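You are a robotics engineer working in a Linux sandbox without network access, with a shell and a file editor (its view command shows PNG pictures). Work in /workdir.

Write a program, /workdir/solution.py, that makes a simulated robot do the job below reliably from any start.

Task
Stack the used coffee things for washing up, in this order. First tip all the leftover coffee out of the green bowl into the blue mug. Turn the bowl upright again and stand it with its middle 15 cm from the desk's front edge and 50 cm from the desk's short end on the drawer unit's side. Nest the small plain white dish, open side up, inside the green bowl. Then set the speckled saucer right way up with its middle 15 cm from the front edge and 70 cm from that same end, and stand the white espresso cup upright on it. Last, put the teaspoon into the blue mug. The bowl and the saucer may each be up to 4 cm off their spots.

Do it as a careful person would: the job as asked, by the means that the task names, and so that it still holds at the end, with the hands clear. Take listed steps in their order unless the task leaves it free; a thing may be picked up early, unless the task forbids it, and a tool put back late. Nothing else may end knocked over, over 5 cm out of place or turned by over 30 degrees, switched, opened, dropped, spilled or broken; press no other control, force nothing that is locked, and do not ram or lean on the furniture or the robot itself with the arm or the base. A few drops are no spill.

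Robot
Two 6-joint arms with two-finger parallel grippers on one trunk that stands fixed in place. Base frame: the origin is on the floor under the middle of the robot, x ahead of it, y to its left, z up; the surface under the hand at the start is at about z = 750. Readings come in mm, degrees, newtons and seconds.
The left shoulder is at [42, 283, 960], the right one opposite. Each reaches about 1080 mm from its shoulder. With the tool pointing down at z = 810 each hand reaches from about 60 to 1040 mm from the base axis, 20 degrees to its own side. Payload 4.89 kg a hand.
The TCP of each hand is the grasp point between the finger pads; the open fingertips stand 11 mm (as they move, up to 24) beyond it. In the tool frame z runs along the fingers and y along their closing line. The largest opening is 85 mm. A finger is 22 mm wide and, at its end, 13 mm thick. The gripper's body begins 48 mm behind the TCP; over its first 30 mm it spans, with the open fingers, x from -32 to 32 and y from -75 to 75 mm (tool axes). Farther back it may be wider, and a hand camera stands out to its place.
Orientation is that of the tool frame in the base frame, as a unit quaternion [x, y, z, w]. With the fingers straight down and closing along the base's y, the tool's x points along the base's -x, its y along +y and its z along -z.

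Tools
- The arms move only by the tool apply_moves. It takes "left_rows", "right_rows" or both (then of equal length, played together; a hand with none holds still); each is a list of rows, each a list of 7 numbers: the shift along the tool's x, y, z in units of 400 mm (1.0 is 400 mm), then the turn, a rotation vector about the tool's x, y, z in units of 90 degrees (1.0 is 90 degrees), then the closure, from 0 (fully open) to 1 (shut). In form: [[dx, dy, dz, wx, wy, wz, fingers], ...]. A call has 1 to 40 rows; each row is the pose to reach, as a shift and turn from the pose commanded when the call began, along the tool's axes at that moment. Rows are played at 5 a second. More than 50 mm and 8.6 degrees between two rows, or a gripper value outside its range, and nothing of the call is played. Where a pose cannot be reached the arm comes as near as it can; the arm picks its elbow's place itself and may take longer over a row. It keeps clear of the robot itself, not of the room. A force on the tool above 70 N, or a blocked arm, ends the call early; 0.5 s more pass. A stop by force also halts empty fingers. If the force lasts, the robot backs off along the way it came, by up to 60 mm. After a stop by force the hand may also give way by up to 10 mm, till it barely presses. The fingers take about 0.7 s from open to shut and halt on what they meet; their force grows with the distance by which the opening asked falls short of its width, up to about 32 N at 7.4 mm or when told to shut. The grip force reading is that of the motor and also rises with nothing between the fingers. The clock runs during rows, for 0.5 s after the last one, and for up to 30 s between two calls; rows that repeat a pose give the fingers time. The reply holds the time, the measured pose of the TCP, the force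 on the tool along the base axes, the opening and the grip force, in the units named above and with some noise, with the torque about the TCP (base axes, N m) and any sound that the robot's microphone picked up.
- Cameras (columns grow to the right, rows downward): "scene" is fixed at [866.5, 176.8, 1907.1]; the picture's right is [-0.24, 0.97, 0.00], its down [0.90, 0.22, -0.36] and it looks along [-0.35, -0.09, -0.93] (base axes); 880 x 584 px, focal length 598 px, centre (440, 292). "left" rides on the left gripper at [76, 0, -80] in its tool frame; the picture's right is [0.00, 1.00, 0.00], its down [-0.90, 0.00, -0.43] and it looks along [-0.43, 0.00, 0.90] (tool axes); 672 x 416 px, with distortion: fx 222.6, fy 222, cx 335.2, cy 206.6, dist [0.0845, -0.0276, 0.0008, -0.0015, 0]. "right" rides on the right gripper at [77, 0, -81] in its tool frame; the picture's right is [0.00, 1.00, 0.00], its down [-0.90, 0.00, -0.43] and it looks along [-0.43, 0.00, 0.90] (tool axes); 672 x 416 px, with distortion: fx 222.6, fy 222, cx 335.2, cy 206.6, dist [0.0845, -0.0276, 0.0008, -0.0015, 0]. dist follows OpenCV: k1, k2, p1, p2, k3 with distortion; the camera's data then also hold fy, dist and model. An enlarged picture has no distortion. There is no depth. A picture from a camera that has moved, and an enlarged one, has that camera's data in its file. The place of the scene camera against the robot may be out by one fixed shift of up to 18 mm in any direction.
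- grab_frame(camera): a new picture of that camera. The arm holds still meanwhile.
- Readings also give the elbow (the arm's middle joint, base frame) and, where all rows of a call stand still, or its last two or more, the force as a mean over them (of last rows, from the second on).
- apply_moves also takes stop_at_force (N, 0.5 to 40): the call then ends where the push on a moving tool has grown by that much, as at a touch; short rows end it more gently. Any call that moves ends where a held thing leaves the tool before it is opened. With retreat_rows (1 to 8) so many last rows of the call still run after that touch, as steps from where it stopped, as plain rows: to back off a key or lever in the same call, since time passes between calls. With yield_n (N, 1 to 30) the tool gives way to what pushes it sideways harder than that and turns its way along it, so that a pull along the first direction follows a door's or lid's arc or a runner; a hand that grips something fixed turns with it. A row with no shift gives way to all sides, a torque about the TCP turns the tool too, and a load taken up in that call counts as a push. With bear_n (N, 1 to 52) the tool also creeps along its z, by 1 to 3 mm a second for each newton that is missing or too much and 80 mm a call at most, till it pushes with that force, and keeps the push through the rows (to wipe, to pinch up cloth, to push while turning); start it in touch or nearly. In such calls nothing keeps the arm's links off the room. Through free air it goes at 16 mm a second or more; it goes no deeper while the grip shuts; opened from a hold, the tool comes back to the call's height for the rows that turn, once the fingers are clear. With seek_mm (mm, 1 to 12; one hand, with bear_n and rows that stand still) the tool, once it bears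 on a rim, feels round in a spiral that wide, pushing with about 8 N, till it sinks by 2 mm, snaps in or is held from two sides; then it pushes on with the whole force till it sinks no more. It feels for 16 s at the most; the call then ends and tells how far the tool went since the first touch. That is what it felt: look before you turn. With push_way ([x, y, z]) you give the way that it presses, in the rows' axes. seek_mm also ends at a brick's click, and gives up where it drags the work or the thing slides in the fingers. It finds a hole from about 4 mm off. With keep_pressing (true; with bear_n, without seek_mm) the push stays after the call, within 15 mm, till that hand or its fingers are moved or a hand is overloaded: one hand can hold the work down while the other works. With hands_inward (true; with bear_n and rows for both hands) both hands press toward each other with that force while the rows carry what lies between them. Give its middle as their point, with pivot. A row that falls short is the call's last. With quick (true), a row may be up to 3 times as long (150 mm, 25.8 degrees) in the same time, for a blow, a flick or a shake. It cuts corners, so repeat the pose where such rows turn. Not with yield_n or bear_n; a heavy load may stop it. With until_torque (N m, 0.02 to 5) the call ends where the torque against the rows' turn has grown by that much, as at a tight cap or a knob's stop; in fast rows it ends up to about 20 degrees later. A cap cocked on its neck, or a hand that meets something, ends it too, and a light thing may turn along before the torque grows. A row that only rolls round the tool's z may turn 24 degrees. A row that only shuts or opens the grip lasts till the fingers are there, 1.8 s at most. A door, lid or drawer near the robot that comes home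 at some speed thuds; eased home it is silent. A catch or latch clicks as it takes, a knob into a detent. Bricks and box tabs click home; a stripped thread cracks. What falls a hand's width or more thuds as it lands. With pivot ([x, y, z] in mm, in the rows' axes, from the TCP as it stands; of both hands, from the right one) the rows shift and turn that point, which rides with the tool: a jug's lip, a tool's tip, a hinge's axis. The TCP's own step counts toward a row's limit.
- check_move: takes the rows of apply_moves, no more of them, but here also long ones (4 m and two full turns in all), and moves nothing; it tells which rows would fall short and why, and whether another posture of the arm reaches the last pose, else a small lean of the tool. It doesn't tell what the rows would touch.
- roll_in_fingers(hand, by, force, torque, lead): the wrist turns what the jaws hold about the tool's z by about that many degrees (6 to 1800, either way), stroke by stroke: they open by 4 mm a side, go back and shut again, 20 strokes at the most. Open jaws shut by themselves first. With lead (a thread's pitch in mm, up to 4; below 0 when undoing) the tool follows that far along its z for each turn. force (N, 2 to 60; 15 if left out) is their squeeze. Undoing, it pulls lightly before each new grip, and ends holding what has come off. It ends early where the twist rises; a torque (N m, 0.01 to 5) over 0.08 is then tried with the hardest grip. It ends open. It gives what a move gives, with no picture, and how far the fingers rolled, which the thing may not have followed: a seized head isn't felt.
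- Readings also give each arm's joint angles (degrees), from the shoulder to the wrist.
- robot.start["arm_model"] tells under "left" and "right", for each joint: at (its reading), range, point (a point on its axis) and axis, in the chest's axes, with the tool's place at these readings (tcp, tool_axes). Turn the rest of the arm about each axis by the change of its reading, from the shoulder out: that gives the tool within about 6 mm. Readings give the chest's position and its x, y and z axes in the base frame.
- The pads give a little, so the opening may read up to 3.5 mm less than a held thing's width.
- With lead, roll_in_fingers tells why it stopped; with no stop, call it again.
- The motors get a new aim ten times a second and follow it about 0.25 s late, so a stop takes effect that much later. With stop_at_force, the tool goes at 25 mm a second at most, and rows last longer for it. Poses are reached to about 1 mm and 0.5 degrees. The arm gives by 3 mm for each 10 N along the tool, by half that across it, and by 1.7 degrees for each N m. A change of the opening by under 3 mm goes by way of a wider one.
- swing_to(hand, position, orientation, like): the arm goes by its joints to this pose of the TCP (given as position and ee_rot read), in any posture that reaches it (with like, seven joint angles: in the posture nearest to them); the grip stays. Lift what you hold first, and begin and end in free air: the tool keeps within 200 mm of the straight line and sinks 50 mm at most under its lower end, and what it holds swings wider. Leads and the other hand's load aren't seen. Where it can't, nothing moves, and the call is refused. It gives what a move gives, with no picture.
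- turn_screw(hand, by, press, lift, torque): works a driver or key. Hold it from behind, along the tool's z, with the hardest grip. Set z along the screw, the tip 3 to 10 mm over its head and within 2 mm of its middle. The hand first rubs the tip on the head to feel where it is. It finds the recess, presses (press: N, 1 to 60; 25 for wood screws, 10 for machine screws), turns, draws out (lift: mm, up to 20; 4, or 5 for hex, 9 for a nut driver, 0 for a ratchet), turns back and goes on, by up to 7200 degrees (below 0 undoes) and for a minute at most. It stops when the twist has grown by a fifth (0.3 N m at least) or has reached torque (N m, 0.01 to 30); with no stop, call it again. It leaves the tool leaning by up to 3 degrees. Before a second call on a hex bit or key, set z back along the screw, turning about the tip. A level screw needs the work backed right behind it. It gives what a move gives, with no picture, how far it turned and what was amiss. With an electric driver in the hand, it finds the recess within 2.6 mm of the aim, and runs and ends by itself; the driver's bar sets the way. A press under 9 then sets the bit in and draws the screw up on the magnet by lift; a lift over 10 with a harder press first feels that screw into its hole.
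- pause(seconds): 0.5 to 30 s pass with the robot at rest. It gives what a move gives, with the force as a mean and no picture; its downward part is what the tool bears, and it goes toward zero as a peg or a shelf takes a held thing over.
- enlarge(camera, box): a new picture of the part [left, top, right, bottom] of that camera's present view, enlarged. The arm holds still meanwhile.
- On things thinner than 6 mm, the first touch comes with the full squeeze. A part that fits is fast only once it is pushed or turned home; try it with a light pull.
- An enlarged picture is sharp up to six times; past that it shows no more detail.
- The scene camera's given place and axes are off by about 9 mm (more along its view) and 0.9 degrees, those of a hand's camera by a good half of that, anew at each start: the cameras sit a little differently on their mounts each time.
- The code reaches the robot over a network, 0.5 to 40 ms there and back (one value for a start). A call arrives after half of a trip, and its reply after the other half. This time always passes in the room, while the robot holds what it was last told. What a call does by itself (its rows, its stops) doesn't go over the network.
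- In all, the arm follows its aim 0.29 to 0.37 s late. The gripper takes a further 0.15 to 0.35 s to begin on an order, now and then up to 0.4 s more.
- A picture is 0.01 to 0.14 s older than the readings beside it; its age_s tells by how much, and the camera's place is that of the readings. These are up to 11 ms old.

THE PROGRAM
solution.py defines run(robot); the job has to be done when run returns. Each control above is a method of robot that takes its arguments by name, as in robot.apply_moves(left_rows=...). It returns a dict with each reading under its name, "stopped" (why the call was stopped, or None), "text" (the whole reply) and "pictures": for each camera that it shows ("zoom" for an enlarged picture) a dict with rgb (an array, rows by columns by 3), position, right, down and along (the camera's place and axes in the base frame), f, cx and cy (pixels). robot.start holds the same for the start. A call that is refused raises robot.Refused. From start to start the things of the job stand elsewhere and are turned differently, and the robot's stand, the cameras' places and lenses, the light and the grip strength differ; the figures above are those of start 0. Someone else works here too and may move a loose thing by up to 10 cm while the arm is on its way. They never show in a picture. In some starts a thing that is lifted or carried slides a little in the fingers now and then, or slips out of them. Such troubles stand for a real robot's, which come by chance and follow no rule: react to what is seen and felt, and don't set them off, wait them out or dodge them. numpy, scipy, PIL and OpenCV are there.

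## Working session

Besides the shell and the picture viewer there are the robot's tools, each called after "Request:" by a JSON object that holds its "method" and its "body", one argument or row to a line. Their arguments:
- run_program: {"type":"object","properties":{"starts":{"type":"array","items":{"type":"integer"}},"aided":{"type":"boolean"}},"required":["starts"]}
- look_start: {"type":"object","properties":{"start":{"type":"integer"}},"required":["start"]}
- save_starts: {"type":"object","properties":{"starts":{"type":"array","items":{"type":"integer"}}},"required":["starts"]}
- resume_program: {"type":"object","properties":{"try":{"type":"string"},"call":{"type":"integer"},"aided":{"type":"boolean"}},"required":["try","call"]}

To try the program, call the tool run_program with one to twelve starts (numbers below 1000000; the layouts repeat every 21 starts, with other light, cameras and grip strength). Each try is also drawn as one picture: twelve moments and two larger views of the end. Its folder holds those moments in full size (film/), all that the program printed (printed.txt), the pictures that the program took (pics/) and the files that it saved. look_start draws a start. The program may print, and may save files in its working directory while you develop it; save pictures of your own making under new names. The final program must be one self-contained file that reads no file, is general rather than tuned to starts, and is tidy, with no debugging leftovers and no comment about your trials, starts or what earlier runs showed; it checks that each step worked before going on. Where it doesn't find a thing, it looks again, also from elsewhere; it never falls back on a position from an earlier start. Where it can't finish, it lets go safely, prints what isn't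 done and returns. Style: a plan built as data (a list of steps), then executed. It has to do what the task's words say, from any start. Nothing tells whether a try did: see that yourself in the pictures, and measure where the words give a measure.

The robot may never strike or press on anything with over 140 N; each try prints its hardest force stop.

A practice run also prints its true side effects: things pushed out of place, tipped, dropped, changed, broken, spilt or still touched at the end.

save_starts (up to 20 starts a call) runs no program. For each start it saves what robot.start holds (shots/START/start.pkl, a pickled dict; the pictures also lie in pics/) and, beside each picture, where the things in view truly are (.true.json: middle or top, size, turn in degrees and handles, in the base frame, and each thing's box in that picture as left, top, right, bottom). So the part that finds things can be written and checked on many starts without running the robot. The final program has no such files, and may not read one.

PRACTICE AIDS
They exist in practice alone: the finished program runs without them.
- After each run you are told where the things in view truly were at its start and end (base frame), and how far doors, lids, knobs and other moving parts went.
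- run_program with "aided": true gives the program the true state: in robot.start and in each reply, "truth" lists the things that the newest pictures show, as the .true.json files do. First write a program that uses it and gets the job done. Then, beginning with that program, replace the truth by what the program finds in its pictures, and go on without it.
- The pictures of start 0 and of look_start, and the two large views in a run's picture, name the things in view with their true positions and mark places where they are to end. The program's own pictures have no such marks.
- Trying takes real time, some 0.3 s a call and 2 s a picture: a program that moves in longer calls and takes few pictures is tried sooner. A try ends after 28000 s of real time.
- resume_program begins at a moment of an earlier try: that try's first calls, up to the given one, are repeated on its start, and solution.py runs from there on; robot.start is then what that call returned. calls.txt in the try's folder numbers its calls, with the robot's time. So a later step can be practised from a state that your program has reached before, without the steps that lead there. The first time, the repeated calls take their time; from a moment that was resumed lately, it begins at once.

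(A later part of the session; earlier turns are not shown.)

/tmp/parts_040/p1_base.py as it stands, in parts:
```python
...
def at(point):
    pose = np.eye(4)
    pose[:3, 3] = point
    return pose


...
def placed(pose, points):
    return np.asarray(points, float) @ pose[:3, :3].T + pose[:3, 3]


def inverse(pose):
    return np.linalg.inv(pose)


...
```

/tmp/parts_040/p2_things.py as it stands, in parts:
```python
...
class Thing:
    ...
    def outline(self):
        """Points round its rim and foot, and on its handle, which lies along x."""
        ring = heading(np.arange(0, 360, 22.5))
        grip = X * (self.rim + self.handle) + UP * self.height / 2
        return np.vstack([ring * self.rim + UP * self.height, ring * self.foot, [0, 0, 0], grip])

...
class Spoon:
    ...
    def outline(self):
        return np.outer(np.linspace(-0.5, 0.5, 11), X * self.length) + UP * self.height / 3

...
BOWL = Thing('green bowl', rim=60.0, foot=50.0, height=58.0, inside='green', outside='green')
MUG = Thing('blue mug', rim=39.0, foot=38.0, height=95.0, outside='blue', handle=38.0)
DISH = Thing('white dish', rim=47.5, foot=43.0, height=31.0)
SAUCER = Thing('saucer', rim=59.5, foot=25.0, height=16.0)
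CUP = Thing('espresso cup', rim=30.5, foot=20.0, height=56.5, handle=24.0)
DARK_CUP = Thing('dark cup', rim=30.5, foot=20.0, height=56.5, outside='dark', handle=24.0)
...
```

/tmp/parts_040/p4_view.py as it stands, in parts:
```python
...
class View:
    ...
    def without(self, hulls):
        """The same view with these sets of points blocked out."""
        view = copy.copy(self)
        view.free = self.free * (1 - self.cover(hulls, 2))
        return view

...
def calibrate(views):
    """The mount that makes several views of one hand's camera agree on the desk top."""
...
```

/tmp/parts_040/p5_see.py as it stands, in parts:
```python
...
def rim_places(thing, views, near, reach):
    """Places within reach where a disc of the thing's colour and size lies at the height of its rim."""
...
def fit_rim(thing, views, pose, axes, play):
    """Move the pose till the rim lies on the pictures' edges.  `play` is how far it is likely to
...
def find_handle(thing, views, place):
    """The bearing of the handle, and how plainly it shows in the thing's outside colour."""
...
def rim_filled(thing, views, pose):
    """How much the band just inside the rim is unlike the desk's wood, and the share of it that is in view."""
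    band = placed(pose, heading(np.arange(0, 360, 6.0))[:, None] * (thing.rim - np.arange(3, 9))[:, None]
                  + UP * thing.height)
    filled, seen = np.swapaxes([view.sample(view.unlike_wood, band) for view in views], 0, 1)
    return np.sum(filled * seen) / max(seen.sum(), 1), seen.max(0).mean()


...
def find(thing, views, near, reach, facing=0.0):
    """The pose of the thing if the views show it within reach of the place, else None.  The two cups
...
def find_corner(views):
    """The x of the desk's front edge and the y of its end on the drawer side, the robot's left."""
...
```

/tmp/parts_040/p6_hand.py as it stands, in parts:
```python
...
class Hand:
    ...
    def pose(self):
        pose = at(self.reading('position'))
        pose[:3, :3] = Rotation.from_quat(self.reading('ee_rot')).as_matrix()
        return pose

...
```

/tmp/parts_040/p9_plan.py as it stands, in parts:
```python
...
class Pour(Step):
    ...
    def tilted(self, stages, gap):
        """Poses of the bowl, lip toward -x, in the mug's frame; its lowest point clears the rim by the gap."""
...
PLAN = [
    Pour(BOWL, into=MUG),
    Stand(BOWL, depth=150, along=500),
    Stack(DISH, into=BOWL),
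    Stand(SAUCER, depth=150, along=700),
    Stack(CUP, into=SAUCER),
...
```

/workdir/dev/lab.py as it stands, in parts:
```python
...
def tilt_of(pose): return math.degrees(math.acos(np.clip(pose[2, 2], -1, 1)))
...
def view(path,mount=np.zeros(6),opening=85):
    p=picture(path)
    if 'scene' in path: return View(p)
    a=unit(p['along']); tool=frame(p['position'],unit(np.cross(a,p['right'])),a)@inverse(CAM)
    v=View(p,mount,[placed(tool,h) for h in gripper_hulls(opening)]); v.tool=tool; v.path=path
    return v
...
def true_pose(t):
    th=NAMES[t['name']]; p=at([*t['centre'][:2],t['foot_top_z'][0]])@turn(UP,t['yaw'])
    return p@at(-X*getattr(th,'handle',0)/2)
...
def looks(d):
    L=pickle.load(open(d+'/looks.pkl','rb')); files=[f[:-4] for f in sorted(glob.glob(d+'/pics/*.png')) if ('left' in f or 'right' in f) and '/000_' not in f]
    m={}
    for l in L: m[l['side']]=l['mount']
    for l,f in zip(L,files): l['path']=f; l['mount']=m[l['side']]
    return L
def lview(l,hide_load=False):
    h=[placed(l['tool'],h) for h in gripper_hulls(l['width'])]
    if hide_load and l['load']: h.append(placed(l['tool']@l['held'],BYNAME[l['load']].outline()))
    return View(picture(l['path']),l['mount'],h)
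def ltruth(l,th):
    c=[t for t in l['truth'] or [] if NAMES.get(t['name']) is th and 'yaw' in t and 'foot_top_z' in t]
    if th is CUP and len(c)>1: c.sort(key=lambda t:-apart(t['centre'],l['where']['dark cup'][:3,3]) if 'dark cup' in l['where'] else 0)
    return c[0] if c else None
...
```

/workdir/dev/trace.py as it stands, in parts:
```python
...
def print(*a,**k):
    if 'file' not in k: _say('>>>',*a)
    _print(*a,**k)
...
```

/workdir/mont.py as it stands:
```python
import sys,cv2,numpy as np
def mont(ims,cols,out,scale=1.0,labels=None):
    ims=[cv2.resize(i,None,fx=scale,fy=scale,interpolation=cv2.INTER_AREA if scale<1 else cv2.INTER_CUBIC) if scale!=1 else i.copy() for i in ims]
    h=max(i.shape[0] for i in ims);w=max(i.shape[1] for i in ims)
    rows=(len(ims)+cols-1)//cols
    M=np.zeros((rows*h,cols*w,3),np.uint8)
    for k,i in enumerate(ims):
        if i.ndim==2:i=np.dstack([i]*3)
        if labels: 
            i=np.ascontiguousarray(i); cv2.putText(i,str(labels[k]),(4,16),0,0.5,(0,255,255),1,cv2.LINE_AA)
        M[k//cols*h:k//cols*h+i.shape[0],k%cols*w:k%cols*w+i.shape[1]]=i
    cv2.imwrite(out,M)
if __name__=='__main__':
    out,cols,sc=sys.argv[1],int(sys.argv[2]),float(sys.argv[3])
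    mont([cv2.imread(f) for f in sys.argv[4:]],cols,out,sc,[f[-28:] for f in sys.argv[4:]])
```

View /workdir/v/a.png

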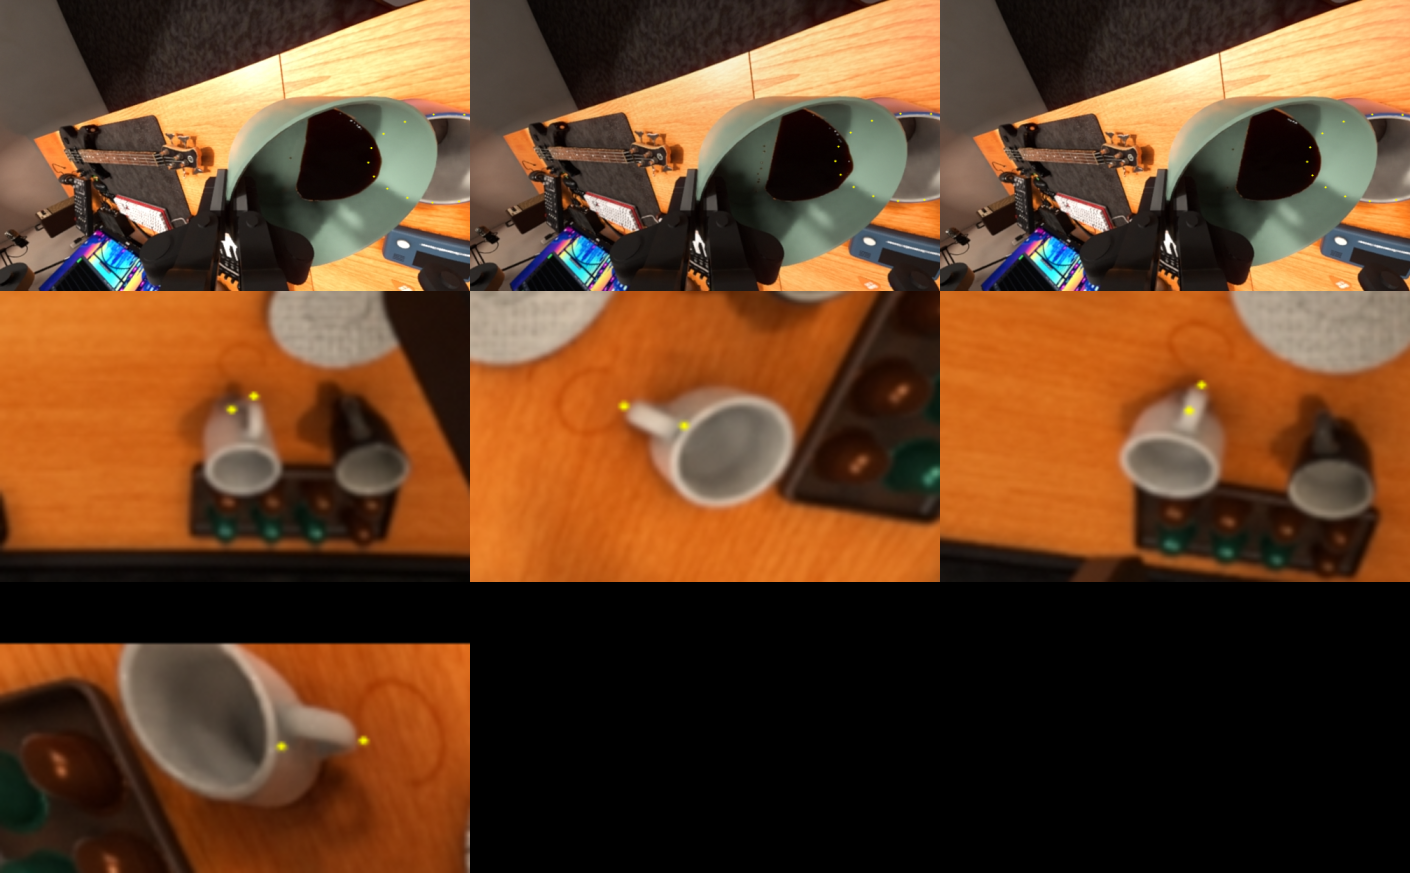

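```bash
cd /workdir; cat > dev/t48.py <<'E'
exec(open('/workdir/dev/lab.py').read())
exec(compile(''.join(open(f).read() for f in sorted(glob.glob('/workdir/parts/p[7-9]*.py'))),'job','exec'))
P=PLAN[0]; ready=P.tilted(P.READY,18)
for d in sorted(glob.glob('runs/03[89]_*')+glob.glob('runs/040*')):
    L=looks(d); ls=[l for l in L if l['load']=='green bowl' and tilt_of(l['tool']@l['held'])>30]
    l=ls[0]; mug=l['where']['blue mug']; b=l['tool']@l['held']; base=b@inverse(ready[-1]); out=[]
    for k in (0,4,-1):
        tool=base@ready[k]@inverse(l['held']); v=lview(l); v.pose=tool@inverse(l['tool'])@v.pose; v.eye=v.pose[:3,3]
        v=v.without([placed(base@ready[k],BOWL.outline())]); out.append(rim_filled(MUG,[v],mug)[1])
    v=lview(l).without([placed(b,BOWL.outline())]); p,share=fit_rim(MUG,[v],mug,mug,np.array([3.5,3.5,0,0,0,0])); t=ltruth(l,MUG)
    print(d[5:],np.round(out,2),'share %.2f'%share,'err now',t and (p-true_pose(t))[:2,3].round(1),'survey',t and (mug-true_pose(t))[:2,3].round(1))
E
python dev/t48.py; cat > dev/t49.py <<'E'
exec(open('/workdir/dev/lab.py').read())
d='runs/041_start422'; fs=sorted(f[:-4] for f in glob.glob(d+'/pics/*.png') if '/000' not in f)
vs=[]
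for side,ff in (('right',fs[1:4]),('left',fs[4:7])):
    m=calibrate([view(f) for f in ff]); vs+=[view(f,m) for f in ff]
c=find_corner(vs[3:]); mid=np.array([c[0]+380,c[1]-720,750]); W={}
for th in (BOWL,MUG,DISH,SAUCER,CUP,DARK_CUP):
    ws=[v.without([placed(p,t.outline()) for t,p in W.items()]) for v in vs]
    p=find(th,ws,mid,430); print(th.name,None if p is None else p[:3,3].round())
    if th is CUP:
        for pl,s in rim_places(th,ws,mid,430):
            q,share=fit_rim(CUP,ws,at(pl),at(pl),np.array([3.5,3.5,0,0,0,0])); print('  ',pl,s,share,find_handle(CUP,ws,q[:3,3]))
    if p is not None: W[th]=p
E
python dev/t49.py
```

```text
038_start210 [0.   0.44 0.45] share 1.00 err now [ 0.7 -0.9] survey [-0.2 -1.1]
038_start211 [0.   0.4  0.43] share 1.00 err now [ 2.4 -0.7] survey [ 0.8 -0.2]
038_start213 [0.   0.42 0.53] share 1.00 err now [ 0.9 -1.4] survey [ 0.7 -0.4]
038_start214 [0.   0.35 0.34] share 1.00 err now [-0.1  1.9] survey [-0.2 -1. ]
038_start220 [0.   0.44 0.54] share 1.00 err now [0.6 1.7] survey [ 0.  -1.6]
038_start221 [0.   0.38 0.34] share 1.00 err now [-0.8 -3.2] survey [0.1 0. ]
038_start223 [0.   0.35 0.32] share 1.00 err now [-0.5  1. ] survey [ 0.4 -0.9]
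038_start225 [0.   0.43 0.44] share 1.00 err now [-0.5 -0. ] survey [-2.1 -0.7]
038_start229 [0.04 0.44 0.53] share 1.00 err now [-1.7  3. ] survey [-1.2  1.3]
038_start230 [0.   0.34 0.31] share 1.00 err now [0.6 1.8] survey [ 0.8 -0.8]
039_start223 [0.   0.34 0.34] share 1.00 err now [-0.8  1.4] survey [ 0.3 -1. ]
039_start230 [0.   0.32 0.3 ] share 1.00 err now [0.7 1.8] survey [ 0.5 -0.9]
039_start301 [0.   0.4  0.53] share 1.00 err now [0.5 2.1] survey [ 0.9 -0.1]
039_start302 [0.   0.44 0.58] share 1.00 err now [ 1.5 -0.7] survey [-0.5 -0.8]
039_start303 [0.03 0.47 0.59] share 1.00 err now [1.1 1.4] survey [-1.   0.3]
039_start304 [0.   0.37 0.31] share 1.00 err now [1.4 0.1] survey [-0.9 -1. ]
039_start305 [0.   0.44 0.57] share 1.00 err now [-1.1 -1.4] survey [-0.   0.2]
039_start306 [0.   0.4  0.51] share 1.00 err now [-0.2 -1.1] survey [-0.9  0.2]
040_start223 [0.   0.39 0.3 ] share 1.00 err now [ 0.7 -0.9] survey [ 0.2 -0.9]
040_start230 [0.   0.34 0.32] share 1.00 err now [1.  1.7] survey [ 0.8 -0.9]
040_start307 [0.   0.28 0.28] share 1.00 err now [-0.3  2.6] survey [ 0.1 -0.7]
040_start308 [0.07 0.46 0.58] share 1.00 err now [ 1.  -1.3] survey [-0.3 -0.5]
040_start309 [0.   0.36 0.32] share 1.00 err now [-0.  -0.1] survey [-0.9 -0.8]
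040_start310 [0.   0.44 0.42] share 1.00 err now [ 1.1 -0.4] survey [-1.2  0.2]
040_start311 [0.   0.41 0.35] share 1.00 err now [ 0.9 -1.3] survey [-0.1  0.3]
040_start312 [0.   0.37 0.32] share 1.00 err now [-0.1 -1.1] survey [-0.9  0.9]
040_start313 [0.   0.35 0.37] share 1.00 err now [2.  2.3] survey [-0.1  1.6]
040_start314 [0.   0.38 0.43] share 1.00 err now [1.4 2.3] survey [ 0.6 -0.3]
green bowl [698. -47. 750.]
blue mug [ 487. -371.  750.]
white dish [931. 159. 750.]
saucer [ 844. -126.  750.]
espresso cup None
   [974.75 -97.75 750.  ] 0.80416447 1.0 (np.float64(200.0), np.float32(0.18133715))
   [ 978.75 -203.75  750.  ] 0.54552263 0.9309309309309309 (np.float64(170.0), np.float32(0.31567985))
   [1060.75 -427.75  750.  ] 0.24758992 0.6428571428571429 (np.float64(295.0), np.float32(0.8282714))
dark cup [975. -97. 750.]
```

```bash
cd /workdir; ls; cmp solution.py /tmp/solution_041.py && echo same; wc -l solution.py parts/*
```

```text
build.sh
dev
mont.py
parts
pics
runs
shots
show_true.py
solution.py
start0
v
same
  1554 solution.py
   103 parts/p1_base.py
    66 parts/p2_things.py
   124 parts/p3_arm.py
   155 parts/p4_view.py
   251 parts/p5_see.py
   154 parts/p6_hand.py
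    91 parts/p7_grips.py
   380 parts/p8_cell.py
   230 parts/p9_plan.py
  3108 total
```

```bash
cd /workdir; cat parts/p1_* parts/p2_* parts/p3_*
```

```text
"""Stack the used coffee things for washing up.

The job is the list PLAN at the end of this file; run() works through it.
Lengths are in mm and angles in degrees, in the robot's base frame.  A pose is a
4 x 4 matrix; a thing's pose has its origin under its middle and z up its axis.
"""
import contextlib
import copy
import itertools
import math
from collections import Counter
from dataclasses import dataclass

import cv2
import numpy as np
from scipy.ndimage import gaussian_filter
from scipy.optimize import least_squares
from scipy.spatial.transform import Rotation, Slerp

DESK_Z = 750.0
FULL_OPENING = 85.0
X, Y, UP = np.eye(3)


class Trouble(Exception):
    """Something was not as it should be; the step is taken up again."""


class AwkwardGrip(Trouble):
    """The load cannot be brought to its place the way it is held."""


# ---------------------------------------------------------------- geometry

def unit(v):
    v = np.asarray(v, float)
    return v / np.linalg.norm(v, axis=-1, keepdims=True)


def heading(degrees):
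    a = np.radians(degrees)
    return np.stack([np.cos(a), np.sin(a), np.zeros_like(a)], -1)


def bearing(v):
    return math.degrees(math.atan2(v[1], v[0]))


def wrapped(degrees):
    return (degrees + 180.0) % 360.0 - 180.0


def apart(a, b):
    """Level distance between two points."""
    return math.hypot(a[0] - b[0], a[1] - b[1])


def on_desk(point):
    return np.array([point[0], point[1], DESK_Z])


def at(point):
    pose = np.eye(4)
    pose[:3, 3] = point
    return pose


def turn(axis, degrees):
    pose = np.eye(4)
    pose[:3, :3] = Rotation.from_rotvec(np.asarray(axis, float) * math.radians(degrees)).as_matrix()
    return pose


def frame(origin, y, z):
    pose = at(origin)
    pose[:3, :3] = np.column_stack([np.cross(y, z), y, z])
    return pose


def placed(pose, points):
    return np.asarray(points, float) @ pose[:3, :3].T + pose[:3, 3]


def inverse(pose):
    return np.linalg.inv(pose)


def angle_between(a, b):
    """Angle of the turn from pose(s) a to pose(s) b."""
    trace = np.sum(a[..., :3, :3] * b[..., :3, :3], axis=(-1, -2))
    return np.degrees(np.arccos(np.clip((trace - 1) / 2, -1, 1)))


def blend(poses, knots, where):
    """Poses between the given ones, which stand at the rising values `knots`."""
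    poses = np.asarray(poses)
    out = np.tile(np.eye(4), (len(where), 1, 1))
    out[:, :3, :3] = Slerp(knots, Rotation.from_matrix(poses[:, :3, :3]))(where).as_matrix()
    for i in range(3):
        out[:, i, 3] = np.interp(where, knots, poses[:, i, 3])
    return out


# ---------------------------------------------------------------- the things and the room

@dataclass(frozen=True)
class Thing:
    """A round piece of crockery: outer radii at rim and foot, and how far a handle stands out."""
    name: str
    rim: float
    foot: float
    height: float
    inside: str = 'white'
    outside: str = 'white'
    handle: float = 0.0

    def outline(self):
        """Points round its rim and foot, and on its handle, which lies along x."""
        ring = heading(np.arange(0, 360, 22.5))
        grip = X * (self.rim + self.handle) + UP * self.height / 2
        return np.vstack([ring * self.rim + UP * self.height, ring * self.foot, [0, 0, 0], grip])

    def posts(self, pose):
        """Upright tubes (x, y, radius, half the wall's thickness, top) that hold it where it stands."""
        top = pose[2, 3] + self.height
        grips = placed(pose, np.outer([0.2, 0.5, 0.8], X * self.handle) + X * self.rim)
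        return [[*pose[:2, 3], self.rim - 2, 2, top]] + [[*p[:2], 0, 8, top - 5] for p in grips if self.handle]


@dataclass(frozen=True)
class Spoon:
    """Its x runs from the end of its handle to the tip of its bowl."""
    name: str
    length: float
    height: float

    def outline(self):
        return np.outer(np.linspace(-0.5, 0.5, 11), X * self.length) + UP * self.height / 3

    def posts(self, pose):
        return [[*p[:2], 0, 15 if i > 6 else 8, p[2] + self.height * 2 / 3]
                for i, p in enumerate(placed(pose, self.outline()))]


BOWL = Thing('green bowl', rim=60.0, foot=50.0, height=58.0, inside='green', outside='green')
MUG = Thing('blue mug', rim=39.0, foot=38.0, height=95.0, outside='blue', handle=38.0)
DISH = Thing('white dish', rim=47.5, foot=43.0, height=31.0)
SAUCER = Thing('saucer', rim=59.5, foot=25.0, height=16.0)
CUP = Thing('espresso cup', rim=30.5, foot=20.0, height=56.5, handle=24.0)
DARK_CUP = Thing('dark cup', rim=30.5, foot=20.0, height=56.5, outside='dark', handle=24.0)
SPOON = Spoon('teaspoon', length=140.0, height=14.0)
FLOOR = 5.0     # from a piece's foot to its bottom inside

# Tall parts of the room to keep out of.  Each is a range of depth behind the desk's front
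# edge, of distance from its end on the drawer side, and of height over its top.
KEEP_OUT = {
    'lamp shade': [(400, 570), (75, 245), (325, 800)],
    'lamp post': [(560, 780), (20, 220), (0, 800)],
    'wall shelf': [(630, 900), (-200, 2000), (560, 1200)],
    'back wall': [(800, 900), (-200, 2000), (0, 1200)],
    'side wall': [(-500, 900), (-300, -130), (0, 1200)],
    'coffee machine': [(550, 900), (970, 1400), (0, 260)],
    'instruments': [(0, 600), (1090, 2000), (0, 70)],
    'monitor': [(450, 900), (1400, 2000), (0, 600)],
}
# The glass jug hardly shows in pictures, so its corner is kept clear too: depth, distance, bearing.
JUG, JUG_CORNER = Thing('glass jug', rim=62.0, foot=60.0, height=210.0, handle=52.0), (688, 402, 110)


# ---------------------------------------------------------------- the arms

def fingertip(opening):
    """How far the fingertips stand beyond the TCP; they swing forward as they shut."""
    return math.sqrt(57.5 ** 2 - (opening / 2 - 5.7) ** 2) - 33.0


def finger_balls(opening):
    """Balls (x, y, z, radius) round the fingers and their links, in the tool frame."""
    half, tip = opening / 2, fingertip(opening)
    one_side = np.array([[0, half + 4, tip - 8, 10], [0, half + 6, tip - 26, 11],
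                         [0, half + 33, -8.5 - 0.3 * opening, 7], [0, half + 27, tip - 54, 13],
                         [0, 45 + opening / 5, -50, 13], [0, 58, -70, 20]])
    return np.vstack([one_side, one_side * [1, -1, 1, 1]])


HAND_BALLS = np.array([[0, 0, -80, 34], [0, 0, -110, 42], [0, 0, -155, 42], [0, 0, -205, 44],
                       [0, 0, -262, 54], [80, 0, -92, 28], [50, 0, -118, 22]], float)
LINK_BALLS = 13     # so many balls stand for an arm's links, which feel no touch
CAMERA = np.array([76.5, 0, -80.5])
TRUNK = np.array([[-150, -560, -960], [178, 560, -148]])     # a box about the chest


def carried(poses, balls):
    """Balls given in the tool frame, in the base frame for each of the poses."""
    centres = balls[:, :3] @ poses[:, :3, :3].transpose(0, 2, 1) + poses[:, None, :3, 3]
    return np.concatenate([centres, np.broadcast_to(balls[:, 3:], (len(poses), len(balls), 1))], -1)


class Arm:
    """Closed-form kinematics of one arm, elbow up, with sizes from the robot's own model."""

    JOINTS = [0, 1, 3, 4, 5, 6]

    def __init__(self, start, side):
        model = start['arm_model'][side]
        chest = at(start['chest position'])
        point = placed(chest, model['point'])[self.JOINTS]
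        axis = unit(np.array(model['axis'])[self.JOINTS])
        tool = frame(placed(chest, model['tcp']), *unit(model['tool_axes'])[1:])
        across = axis[1]
        wrist = point[5] + axis[5] * ((point[4] - point[5]) @ axis[5])
        self.shoulder = np.array([point[0, 0], point[0, 1], point[1, 2]])
        self.offsets = (np.array([point[1], point[2], wrist]) - self.shoulder) @ across
        self.upper, self.fore = np.linalg.norm(np.cross(point[2:4] - point[1:3], across), axis=1)
        self.link = np.linalg.norm(wrist - point[4])
        self.hand = np.linalg.norm(tool[:3, 3] - wrist)
        self.sign = np.sign([axis[0] @ UP, 1, axis[2] @ across, axis[3] @ across,
                             axis[4] @ (wrist - point[4]), axis[5] @ tool[:3, 2]])
        self.range = np.array(model['range'])[self.JOINTS]
        self.zero = np.array(model['at'])[self.JOINTS] - self.sign * self._angles(tool[None])[0]

    def _angles(self, poses):
        z = poses[:, :3, 2]
        wrist = poses[:, :3, 3] - self.hand * z - self.shoulder
        with np.errstate(invalid='ignore', divide='ignore'):
            swing = (np.arctan2(wrist[:, 1], wrist[:, 0])
                     - np.arcsin(self.offsets[2] / np.hypot(wrist[:, 0], wrist[:, 1])))
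            out = heading(np.degrees(swing))
            across = np.cross(UP, out)
            link = unit(np.cross(z, across))
            end = wrist - self.link * link
            far, high = np.sum(end * out, 1), end[:, 2]
            bend = np.arccos((far ** 2 + high ** 2 - self.upper ** 2 - self.fore ** 2)
                             / (2 * self.upper * self.fore))
            lift = np.arctan2(-high, far) - np.arctan2(self.fore * np.sin(bend),
                                                       self.upper + self.fore * np.cos(bend))
            pitch = np.arctan2(-link[:, 2], np.sum(link * out, 1)) - lift - bend
            yaw = -np.arccos(np.sum(z * across, 1))
            x = poses[:, :3, 0]
            roll = np.arctan2(np.sum(x * np.cross(z, link), 1), np.sum(x * link, 1))
        return np.degrees(np.column_stack([swing, lift, bend, pitch, yaw, roll]))

    def joints(self, poses):
        """Joint readings for each pose; NaN where it is out of reach."""
        middle = self.range.mean(1)
        return middle + wrapped(self.zero + self.sign * self._angles(poses) - middle)

    def balls(self, joints):
        """Balls round the links between shoulder and wrist."""
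        angles = (joints - self.zero) * self.sign
        out = heading(angles[:, 0])
        slopes = np.radians(np.cumsum(angles[:, 1:4], 1)).T[:, :, None]
        upper, fore, link = out * np.cos(slopes) - UP * np.sin(slopes)
        elbow = self.shoulder + self.upper * upper
        end = elbow + self.fore * fore
        inner, outer, wrist = (offset * np.cross(UP, out) for offset in self.offsets)
        parts = [(self.shoulder + inner + t * (elbow - self.shoulder), 62) for t in (0.5, 0.75, 1)]
        parts += [(elbow + outer, 66)]
        parts += [(elbow + outer + t * (end - elbow), 60) for t in (0.22, 0.45, 0.68, 0.9, 1.08)]
        parts += [(end + t * wrist, 54) for t in (-0.1, 0.45)]
        parts += [(end + wrist + t * link, 54) for t in (-25, 45)]
        return np.stack([np.column_stack([p, np.full(len(p), r)]) for p, r in parts], 1)

    def root(self, joints):
        """Balls round the shoulder, for one set of joint readings."""
        inner = self.offsets[0] * heading((joints[0] - self.zero[0]) * self.sign[0] + 90)
        return np.array([[*(self.shoulder + offset), 80] for offset in (-UP * 90, 0, inner)])

    def ease(self, joints):
        """Degrees left before a joint's stop, a stretched elbow or a straight wrist."""
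        stops = np.minimum(joints - self.range[:, 0], self.range[:, 1] - joints).min(1)
        straight = np.minimum(np.abs(joints[:, 4]), 180 - np.abs(joints[:, 4])) - 12
        return np.nan_to_num(np.minimum.reduce([stops, straight, joints[:, 2] - 12]), nan=-99.0)


class Obstacles:
    """What an arm has to keep clear of: posts (upright tubes), boxes and balls."""

    def __init__(self, posts, boxes, balls):
        self.posts, self.boxes, self.balls = posts, boxes, balls

    def gap(self, balls):
        """The least gap for each row of balls."""
        p, radius = balls[:, :, None, :3].astype(np.float32), balls[:, :, 3]
        gaps = [np.linalg.norm(p - self.balls[:, :3], axis=-1) - self.balls[:, 3],
                np.linalg.norm(p - np.clip(p, self.boxes[:, 0], self.boxes[:, 1]), axis=-1)]
        x, y, tube, wall, top = np.float32(self.posts.T)
        aside, above = np.abs(np.hypot(p[..., 0] - x, p[..., 1] - y) - tube) - wall, p[..., 2] - top
        gaps.append(np.hypot(np.maximum(aside, 0), np.maximum(above, 0))
                    + np.minimum(np.maximum(aside, above), 0))
        return np.nan_to_num((np.concatenate(gaps, -1).min(-1) - radius).min(-1), nan=-99.0)
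```

```bash
cd /workdir; cat parts/p4_* parts/p5_*
```

```text
# ---------------------------------------------------------------- pictures

def gripper_hulls(opening):
    """Sets of corners in the tool frame whose hulls cover the gripper in its own camera's picture."""
    def block(x, ys, zs):
        return np.array(list(itertools.product((-x, x), ys, zs)))

    half, tip = opening / 2, fingertip(opening)
    one_side = [block(12.5, (half - 1.5, half + 15), (tip + 1.5, tip - 40)),
                np.vstack([block(17, (half - 2, half + 27), (tip - 38, tip - 56)), block(20, (5, 30), [-62])]),
                np.vstack([block(13, (half + 10, half + 26), [tip - 48]), block(13, (48, 77), (-29, -66))])]
    return one_side + [hull * [1, -1, 1] for hull in one_side] + [block(24, (-38, 38), (-50, -62))]


def ramp(values, none, full):
    return np.clip((values - none) / (full - none), 0, 1).astype(np.float32)


class View:
    """A picture with its camera.  `mount` is how far the camera sits off its given place,
    and `hulls` are sets of points that block the view."""

    def __init__(self, picture, mount=np.zeros(6), hulls=()):
        self.rgb = picture['rgb']
        self.focal = np.array([picture['f'], picture.get('fy') or picture['f']])
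        self.centre = np.array([picture['cx'], picture['cy']])
        self.dist = np.zeros(5) if picture.get('dist') is None else np.array(picture['dist'], float)
        along = unit(picture['along'])
        self.given = frame(picture['position'], unit(np.cross(along, picture['right'])), along)
        self.mounted(mount)
        self.free = np.pad(1 - self.cover(hulls, 0)[2:-2, 2:-2], 2)
        self._sort_colours()

    def _sort_colours(self):
        """Grade each pixel against the desk's orange wood, whatever the light and the cast."""
        red, green, blue = np.moveaxis(np.log(cv2.GaussianBlur(self.rgb.astype(np.float32), (0, 0), 0.7) + 8), 2, 0)
        self.tones = np.dstack([green - red, blue - red, (red + green + blue) / 3])
        wooden = (self.tones[..., 1] < -0.85) & (self.tones[..., 0] < -0.3)
        wood = np.median(self.tones[wooden], 0) if wooden.any() else np.float32([-0.6, -1.45, 4.5])
        greener, bluer = self.tones[..., 0], self.tones[..., 1]
        self.light = self.tones[..., 2] - wood[2]
        self.plain = np.minimum(ramp(bluer / wood[1], 0.68, 0.40), ramp(greener / wood[0], 0.78, 0.48))
        self.unlike_wood = ramp(greener / wood[0], 0.92, 0.62)
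        white = self.plain * ramp(self.light, -1.2, -0.6) * ramp(np.maximum(greener, bluer), 0.10, 0.02)
        black = ramp(self.light, -1.3, -1.7)
        self.shades = {'white': white,
                       'green': np.maximum(self.plain * ramp(greener, -0.06, 0.03), black),
                       'blue': self.plain * ramp(bluer - greener, -0.02, 0.12),
                       'dark': ramp(self.light, 0, -0.3) * self.unlike_wood,
                       'black': black}

    def mounted(self, mount):
        self.pose = self.given @ at(mount[:3]) @ turn(mount[3:], 1)
        self.eye = self.pose[:3, 3]

    def without(self, hulls):
        """The same view with these sets of points blocked out."""
        view = copy.copy(self)
        view.free = self.free * (1 - self.cover(hulls, 2))
        return view

    def cover(self, hulls, margin):
        """An image that is 1 over these sets of points, each grown sideways by the margin."""
        image = np.zeros(self.rgb.shape[:2], np.float32)
        for hull in hulls:
            grown = (hull[:, None] + heading(np.arange(0, 360, 45.0)) * margin).reshape(-1, 3)
            if np.all(self.rays(grown)[:, 2] > 5):
                cv2.fillConvexPoly(image, cv2.convexHull(self.pixels(grown).round().astype(np.int32)), 1)
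        return image

    def pixels(self, points):
        local = self.rays(points)
        flat = np.clip(local[..., :2] / np.maximum(local[..., 2:], 1e-3), -9, 9)
        x, y = flat[..., 0], flat[..., 1]
        k1, k2, p1, p2, k3 = self.dist
        r2 = np.minimum(x * x + y * y, 3.0)
        swell = 1 + r2 * (k1 + r2 * (k2 + r2 * k3))
        bent = np.stack([x * swell + 2 * p1 * x * y + p2 * (r2 + 2 * x * x),
                         y * swell + p1 * (r2 + 2 * y * y) + 2 * p2 * x * y], -1)
        return bent * self.focal + self.centre

    def rays(self, points):
        """Directions to the points in the camera's own axes."""
        return (points - self.eye) @ self.pose[:3, :3]

    def hits(self, rays, z):
        ways = rays @ self.pose[:3, :3].T
        return self.eye + ways * (z - self.eye[2]) / ways[..., 2:]

    def sample(self, image, points):
        """The image's values at a table of points, and 1 where the point is in plain view."""
        where = self.pixels(points).astype(np.float32)
        return (cv2.remap(image, where, None, cv2.INTER_LINEAR, borderMode=cv2.BORDER_REPLICATE),
                cv2.remap(self.free, where, None, cv2.INTER_NEAREST))


def level_grid(middle, reach, pitch, z):
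    """A square table of points at height z; x grows down its rows and y along them."""
    steps = np.arange(-round(reach / pitch), round(reach / pitch) + 1) * pitch
    x, y = np.meshgrid(middle[0] + steps, middle[1] + steps, indexing='ij')
    return np.dstack([x, y, np.full_like(x, z, dtype=float)])


def same_spots(a, b, search):
    """Rays of two views to the same marks on the desk, found by matching patches of its top."""
    half, pitch = 13, 1.5
    grid = level_grid((a.hits(UP, DESK_Z) + b.hits(UP, DESK_Z)) / 2, 420, pitch, DESK_Z)
    (one, seen_a), (other, seen_b) = (view.sample(view.light, grid) for view in (a, b))
    one, other = (cv2.GaussianBlur(g, (0, 0), 1) - cv2.GaussianBlur(g, (0, 0), 5) for g in (one, other))
    reach = half + search
    seen = cv2.erode(np.uint8(seen_a * seen_b), np.ones((2 * half + 9,) * 2, np.uint8))
    seen[:reach] = seen[-reach:] = seen[:, :reach] = seen[:, -reach:] = 0
    marks = cv2.goodFeaturesToTrack(one, 220, 0.002, 12, mask=seen, blockSize=9)
    pairs = []
    for j, i in [] if marks is None else marks[:, 0].astype(int):
        fit = cv2.matchTemplate(other[i - reach:i + reach + 1, j - reach:j + reach + 1],
                                one[i - half:i + half + 1, j - half:j + half + 1], cv2.TM_CCOEFF_NORMED)
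        u, v = np.unravel_index(fit.argmax(), fit.shape)
        if fit[u, v] > 0.7 and 0 < min(u, v) and max(u, v) < 2 * search:
            shift = [u + summit(fit[u - 1:u + 2, v]) - search, v + summit(fit[u, v - 1:v + 2]) - search, 0]
            pairs.append([grid[i, j], grid[i, j] + pitch * np.array(shift)])
    pairs = np.reshape(pairs, (-1, 2, 3))
    return a.rays(pairs[:, 0]), b.rays(pairs[:, 1])


def summit(three):
    """Where the peak lies between three samples whose middle one is the highest."""
    return (three[0] - three[2]) / (2 * (three[0] - 2 * three[1] + three[2]) - 1e-9)


def calibrate(views):
    """The mount that makes several views of one hand's camera agree on the desk top."""
    def misses(mount):
        for view in views:
            view.mounted(mount)
        return np.concatenate([(a.hits(from_a, DESK_Z) - b.hits(from_b, DESK_Z))[:, :2]
                               for a, b, from_a, from_b in matches])

    def softened(mount, scale):
        miss = misses(mount)
        size = np.linalg.norm(miss, axis=1, keepdims=True) + 1e-9
        return np.r_[(miss / size * scale * np.sqrt(np.log1p((size / scale) ** 2))).ravel(),
                     mount / [8, 8, 12, 1, 1, 1]]

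    mount = np.zeros(6)
    for search, scales in ((16, (4, 2, 1)), (4, (1, 0.5))):
        matches = [(a, b, *same_spots(a, b, search)) for a, b in itertools.combinations(views, 2)]
        for scale in scales:
            mount = least_squares(softened, mount, args=(scale,)).x
        agreeing = np.sum(np.linalg.norm(misses(mount), axis=1) < 1.2)
    if agreeing < 40:
        raise Trouble('the views of a hand camera do not agree')
    return mount


# ---------------------------------------------------------------- finding things

def mean_under(values, seen, kernel):
    """The mean of the values that are seen under the kernel, and the share that is seen."""
    kernel = np.float32(kernel) / np.sum(kernel)
    share = cv2.filter2D(seen, -1, kernel, borderType=cv2.BORDER_CONSTANT)
    return cv2.filter2D(values * seen, -1, kernel, borderType=cv2.BORDER_CONSTANT) / np.maximum(share, 0.05), share


def peaks(score, grid, count, spacing):
    """The best places of a table of scores, each with its score."""
    score = score.copy()
    for _ in range(count):
        index = np.unravel_index(score.argmax(), score.shape)
        yield grid[index], score[index]
        score[np.linalg.norm(grid - grid[index], axis=-1) < spacing] = -9


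def rim_places(thing, views, near, reach):
    """Places within reach where a disc of the thing's colour and size lies at the height of its rim."""
    pitch = 2.0
    grid = level_grid(near, reach + thing.rim + 10, pitch, near[2] + thing.height)
    radius = np.linalg.norm(level_grid([0, 0], thing.rim + 10, pitch, 0), axis=-1)
    bands = [(0, thing.rim - 8), (thing.rim - 8, thing.rim - 1.5), (thing.rim + 1.5, thing.rim + 8)]
    total, weight = 0, 0.15
    for view in views:
        shade, seen = view.sample(view.shades[thing.inside], grid)
        (core, _), (inner, share), (outer, _) = (
            mean_under(shade, seen, (radius >= a) & (radius < b)) for a, b in bands)
        vote = ramp(share, 0.35, 0.8)
        total, weight = total + vote * (inner - outer) * (0.5 + core / 2), weight + vote
    within = np.linalg.norm(grid[..., :2] - near[:2], axis=-1) <= reach
    return [(place - UP * thing.height, score)
            for place, score in peaks(total / weight * within, grid, 3, thing.rim)]


def fit_rim(thing, views, pose, axes, play):
    """Move the pose till the rim lies on the pictures' edges.  `play` is how far it is likely to
    shift along and turn about the given axes.  Gives the pose and the share of the rim that shows."""
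    def moved(amounts):
        return axes @ at(amounts[:3]) @ turn(amounts[3:], 1) @ inverse(axes) @ pose

    ways = heading(np.arange(0, 360, 4.0))
    offsets = np.arange(-16, 16.1, 0.25)
    circle = ways * thing.rim + UP * thing.height
    chance, total = np.random.default_rng(0), np.zeros(6)
    for _ in range(2):
        now = moved(total * play)
        drifts = np.array([placed(inverse(now) @ moved(total * play + step), circle) - circle for step in np.eye(6)])
        table = placed(now, circle[:, None] + ways[:, None] * offsets[:, None])
        edges, slopes = [], []
        for view in views:
            tones, seen = view.sample(view.tones, table)
            eye = placed(inverse(now), view.eye) - UP * thing.height
            blur = max(0.5, 0.6 * np.linalg.norm(eye) / view.focal[0]) / 0.25
            steps = np.gradient(gaussian_filter(tones, (40 / thing.rim, blur, 0), mode=('wrap', 'nearest', 'nearest')), axis=1)
            edge = np.linalg.norm(steps * [1, 1, 0.4], axis=-1) * blur
            shown = seen[:, 40:-40].min(1) > 0
            edges.append((edge / (edge + 0.06) * seen)[shown])
            outward = ways + np.outer((thing.rim - ways @ eye) / eye[2], UP)
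            slopes.append((np.sum(drifts * outward, -1).T * play)[shown])
        edges, slopes = np.vstack(edges), np.vstack(slopes)
        if len(edges) < 14:
            return pose, 0.0

        def strengths(moves):
            index = np.clip(np.rint((moves @ slopes.T - offsets[0]) / 0.25).astype(int), 0, len(offsets) - 1)
            return edges[np.arange(len(edges)), index]

        best = np.zeros(6)
        for shrink in 0.6 ** np.arange(8):
            moves = np.vstack([best, best + chance.normal(size=(900, 6)) * shrink])
            best = moves[np.argmax(strengths(moves).mean(1) - 0.005 * np.sum((total + moves) ** 2, 1))]
        total = total + best
    return moved(total * play), np.mean(strengths(best[None]) > 0.3)


def find_handle(thing, views, place):
    """The bearing of the handle, and how plainly it shows in the thing's outside colour."""
    bearings = np.arange(0, 360, 5.0)
    loop = [(0.3, 0.8), (0.6, 0.78), (0.8, 0.65), (0.82, 0.55), (0.75, 0.45)]
    points = np.stack([place + heading(bearings) * (thing.rim + out * thing.handle) + UP * up * thing.height
                       for out, up in loop], 1)
    total, weight = 0.35, 1.0
    for view in views:
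        shade, seen = view.sample(view.shades[thing.outside], points)
        seen = seen * (1 - view.sample(view.cover([place + thing.outline()[:-1]], 3), points)[0])
        total, weight = total + (shade * seen).sum(1), weight + seen.sum(1)
    score = gaussian_filter(total / weight, 1, mode='wrap')
    return bearings[score.argmax()], score.max()


def spoon_marks(view, grid):
    """How much each point stands out from the wood about it, as a thin grey or dark thing does."""
    tones, seen = view.sample(view.tones, grid)
    size = 2 * int(22 / (grid[1, 0, 0] - grid[0, 0, 0])) + 1
    about = cv2.medianBlur(np.uint8(np.clip(tones * 30 + 80, 0, 255)), size) / np.float32(30) - 80 / 30
    greener, bluer, lighter = np.moveaxis(tones - about, 2, 0)
    mark = np.maximum(ramp(bluer + greener, 0.05, 0.7), 0.8 * ramp(-lighter, 0.15, 0.8) * ramp(greener, -0.25, -0.1))
    return np.maximum(mark, view.sample(view.plain * ramp(view.light, 0, -0.3), grid)[0]), seen


def find_spoon(views, near, reach):
    """The pose of the spoon on the desk, and how well its outline matches."""
    pitch = 1.25
    grid = level_grid(near, reach + 90, pitch, DESK_Z + SPOON.height / 2)
    marks, seen = np.swapaxes([spoon_marks(view, grid) for view in views], 0, 1)
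    marks, seen = (marks * seen).sum(0) / np.maximum(seen.sum(0), 1), seen.max(0)
    ring = heading(np.arange(0, 160, 15.0)) @ [1, 1j, 0]
    oval = ring.real * 22.5 + ring.imag * 14.5j
    shaft = np.arange(-115, -25, 4.0)
    bands = [np.r_[oval * 0.45, oval * 0.85], oval * 1.35, shaft + 2j, np.r_[shaft + 10j, -127]]

    def scores(trials):
        """Each trial is the middle of the spoon's bowl, and the spoon's bearing.  Bowl and shaft
        have to stand out, and the desk has to be bare on either side of them."""
        means = []
        for band in (*bands, *map(np.conj, bands)):
            points = (trials[:, :2] - grid[0, 0, :2]) @ [[1], [1j]] + np.exp(1j * np.radians(trials[:, 2:])) * band
            where = np.float32(np.dstack([points.imag, points.real]) / pitch)
            shown = cv2.remap(seen, where, None, cv2.INTER_LINEAR).mean(1)
            means.append(cv2.remap(marks, where, None, cv2.INTER_LINEAR).mean(1) / np.maximum(shown, 0.5))
        on, beside = np.reshape(means, (2, 2, 2, -1)).transpose(2, 0, 1, 3)
        return np.sqrt(np.maximum(on.mean(0) - 2 * beside.max(0), 0).prod(0))

    blobs = cv2.GaussianBlur(marks, (0, 0), 7 / pitch) - cv2.GaussianBlur(marks, (0, 0), 20 / pitch)
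    blobs *= np.linalg.norm(grid[..., :2] - near[:2], axis=-1) <= reach + 50
    nearby = np.array(list(itertools.product((-6, -2, 2, 6), (-6, -2, 2, 6), range(0, 360, 3))))
    found, chance = [], np.random.default_rng(0)
    for place, _ in peaks(blobs[::2, ::2], grid[::2, ::2], 10 + int(reach / 5), 18):
        trials = nearby + [*place[:2], 0]
        found.append(trials[scores(trials).argmax()])
    trials = np.array(found)
    for shrink in 0.6 ** np.arange(5):
        best = trials[scores(trials).argmax()]
        trials = np.vstack([best, best + chance.normal(size=(600, 3)) * 3 * shrink])
    return at([*best[:2], DESK_Z]) @ turn(UP, best[2]) @ at(-47.5 * X), scores(best[None])[0]


def rim_filled(thing, views, pose):
    """How much the band just inside the rim is unlike the desk's wood, and the share of it that is in view."""
    band = placed(pose, heading(np.arange(0, 360, 6.0))[:, None] * (thing.rim - np.arange(3, 9))[:, None]
                  + UP * thing.height)
    filled, seen = np.swapaxes([view.sample(view.unlike_wood, band) for view in views], 0, 1)
    return np.sum(filled * seen) / max(seen.sum(), 1), seen.max(0).mean()


def find_lip(thing, views, near, reach):
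    """The place of a white thing on a white one, whose rim then shows only as a thin light ring; or None."""
    grid = level_grid(near, reach + thing.rim + 8, 1.0, near[2] + thing.height)
    radius = np.linalg.norm(level_grid([0, 0], thing.rim + 4, 1.0, 0), axis=-1)
    within = np.linalg.norm(grid[..., :2] - near[:2], axis=-1) <= reach
    scores = []
    for view in views:
        light, seen = view.sample(view.light, grid)
        light[view.sample(view.plain, grid)[0] < 0.3] = np.median(light)
        ridges = ramp(cv2.GaussianBlur(light, (0, 0), 1) - cv2.GaussianBlur(light, (0, 0), 3), 0, 0.12)
        (on_lip, share), (inside, _) = (
            mean_under(ridges, seen, np.abs(radius - thing.rim + inward) < 1.3) for inward in (1.5, 6))
        scores.append((on_lip - inside) * (within & (share > 0.5)))
    place, score = next(peaks(np.max(scores, 0), grid, 1, 0))
    return place - UP * thing.height if score > 0.45 else None


def confirm(thing, views, place):
    """The thing's exact pose if it stands within some mm of the place, else None."""
    pose, share = fit_rim(thing, views, at(place), at(place), np.array([3.5, 3.5, 0, 0, 0, 0]))
    return pose if share > 0.72 and rim_filled(thing, views, pose)[0] > 0.6 else None


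def find(thing, views, near, reach, facing=0.0):
    """The pose of the thing if the views show it within reach of the place, else None.  The two cups
    are told apart by their handles; a handle that does not show is taken to have kept its bearing."""
    if thing is SPOON:
        for scope, least in ((10, 0.5), (reach, 0.42 if len(views) > 1 else 0.62)):
            pose, score = find_spoon(views, near, scope)
            if score > least:
                return pose
        return None
    pose = confirm(thing, views, near)
    if pose is None:
        poses = (confirm(thing, views, place) for place, score in rim_places(thing, views, near, reach) if score > 0.25)
        pose = next((pose for pose in poses if pose is not None and (
            thing not in (CUP, DARK_CUP) or (find_handle(CUP, views, pose[:3, 3])[1] > 0.47) == (thing is CUP))), None)
    if pose is None:
        return None
    angle, plainly = find_handle(thing, views, pose[:3, 3]) if thing.handle else (0, 0)
    return pose @ turn(UP, angle if plainly > (0.25 if thing is DARK_CUP else 0.47) else facing)


def bottom_tones(thing, view, pose, level):
    """The tones of what is in plain view of the thing's bottom, or of a pool that high in it."""
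    eye = placed(inverse(pose), view.eye)
    bottom = level_grid([0, 0], thing.foot, 1.5, level)
    at_rim = bottom + (eye - bottom) * (thing.height - level) / (eye[2] - level)
    tones, seen = view.sample(view.tones, placed(pose, bottom))
    return tones[(seen > 0) & (np.linalg.norm(bottom[..., :2], axis=-1) < thing.foot - 12)
                 & (np.linalg.norm(at_rim[..., :2], axis=-1) < thing.rim - 7)]


def is_empty(bowl, view, pose):
    """True if the bowl's bottom shows no pool that is darker and browner than its wall."""
    eye = placed(inverse(pose), view.eye)
    far_wall = heading(bearing(-eye) + np.arange(-60, 61, 5.0)[None]) * (bowl.rim - 6) + UP * (bowl.height - 14)
    wall = np.median(view.sample(view.tones, placed(pose, far_wall))[0][0], 0)
    greener, _, lighter = (bottom_tones(bowl, view, pose, FLOOR + 2) - wall).T
    return len(lighter) > 0 and np.mean((lighter < -0.45) & (greener < -0.18)) < 0.2


def shows_spoon(mug, view, pose):
    """True if something breaks the even dark of the coffee in the mug."""
    light = bottom_tones(mug, view, pose, 18)[:, 2]
    return len(light) > 100 and np.mean(light > np.quantile(light, 0.2) + 0.5) > 0.1


def find_corner(views):
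    """The x of the desk's front edge and the y of its end on the drawer side, the robot's left."""
    grid = level_grid([450, 450], 330, 1.5, DESK_Z)
    wood, seen = np.swapaxes([view.sample(ramp(view.tones[..., 1], -0.6, -1.0) * (1 - view.shades['black']), grid)
                              for view in views], 0, 1)
    wood = np.where(seen > 0, wood, 1).min(0) * seen.max(0)
    sums = cv2.integral(wood - 0.5 * seen.max(0))
    i, j = np.unravel_index((sums[-1] - sums).argmax(), sums.shape)
    if min(i, j) < 10 or max(i, j) > len(grid) - 10:
        raise Trouble("the desk's corner is not in view")
    return grid[i, j, :2] - 0.75


def find_clutter(views, corner, known):
    """Posts over whatever stands on the desk beside the known things.
    A place counts as filled up to the height at which the views see bare desk through it."""
    grid = level_grid([corner[0] + 395, corner[1] - 720], 380, 5.0, DESK_Z)
    outlines = [placed(pose, thing.outline()) for thing, pose in known.items()]
    layers = []
    for view in views:
        filled = np.maximum(view.plain * ramp(view.light, 0.6, 0.35), ramp(view.light, -0.9, -1.3))
        layers.append((view, np.dstack([filled, 1 - view.cover(outlines, 12)])))
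    top, standing = np.zeros(grid.shape[:2], np.float32), True
    for height in (4, 14, 24, 34, 44, 54):
        bare = seen = 0
        for view, layer in layers:
            values, shown = view.sample(layer, grid + UP * height)
            shown = shown * values[..., 1]
            bare, seen = bare + shown * (values[..., 0] < 0.3), seen + shown
        standing = standing & (bare <= 0.2 * seen) & (seen > 1)
        top[standing] = height + 8
    top = cv2.dilate(cv2.morphologyEx(top, cv2.MORPH_OPEN, np.ones((2, 2))), np.ones((3, 3)))[1::3, 1::3]
    places = grid[1::3, 1::3][top > 0]
    return np.column_stack([places[:, :2], np.tile([0, 9], (len(places), 1)), DESK_Z + top[top > 0]])
```

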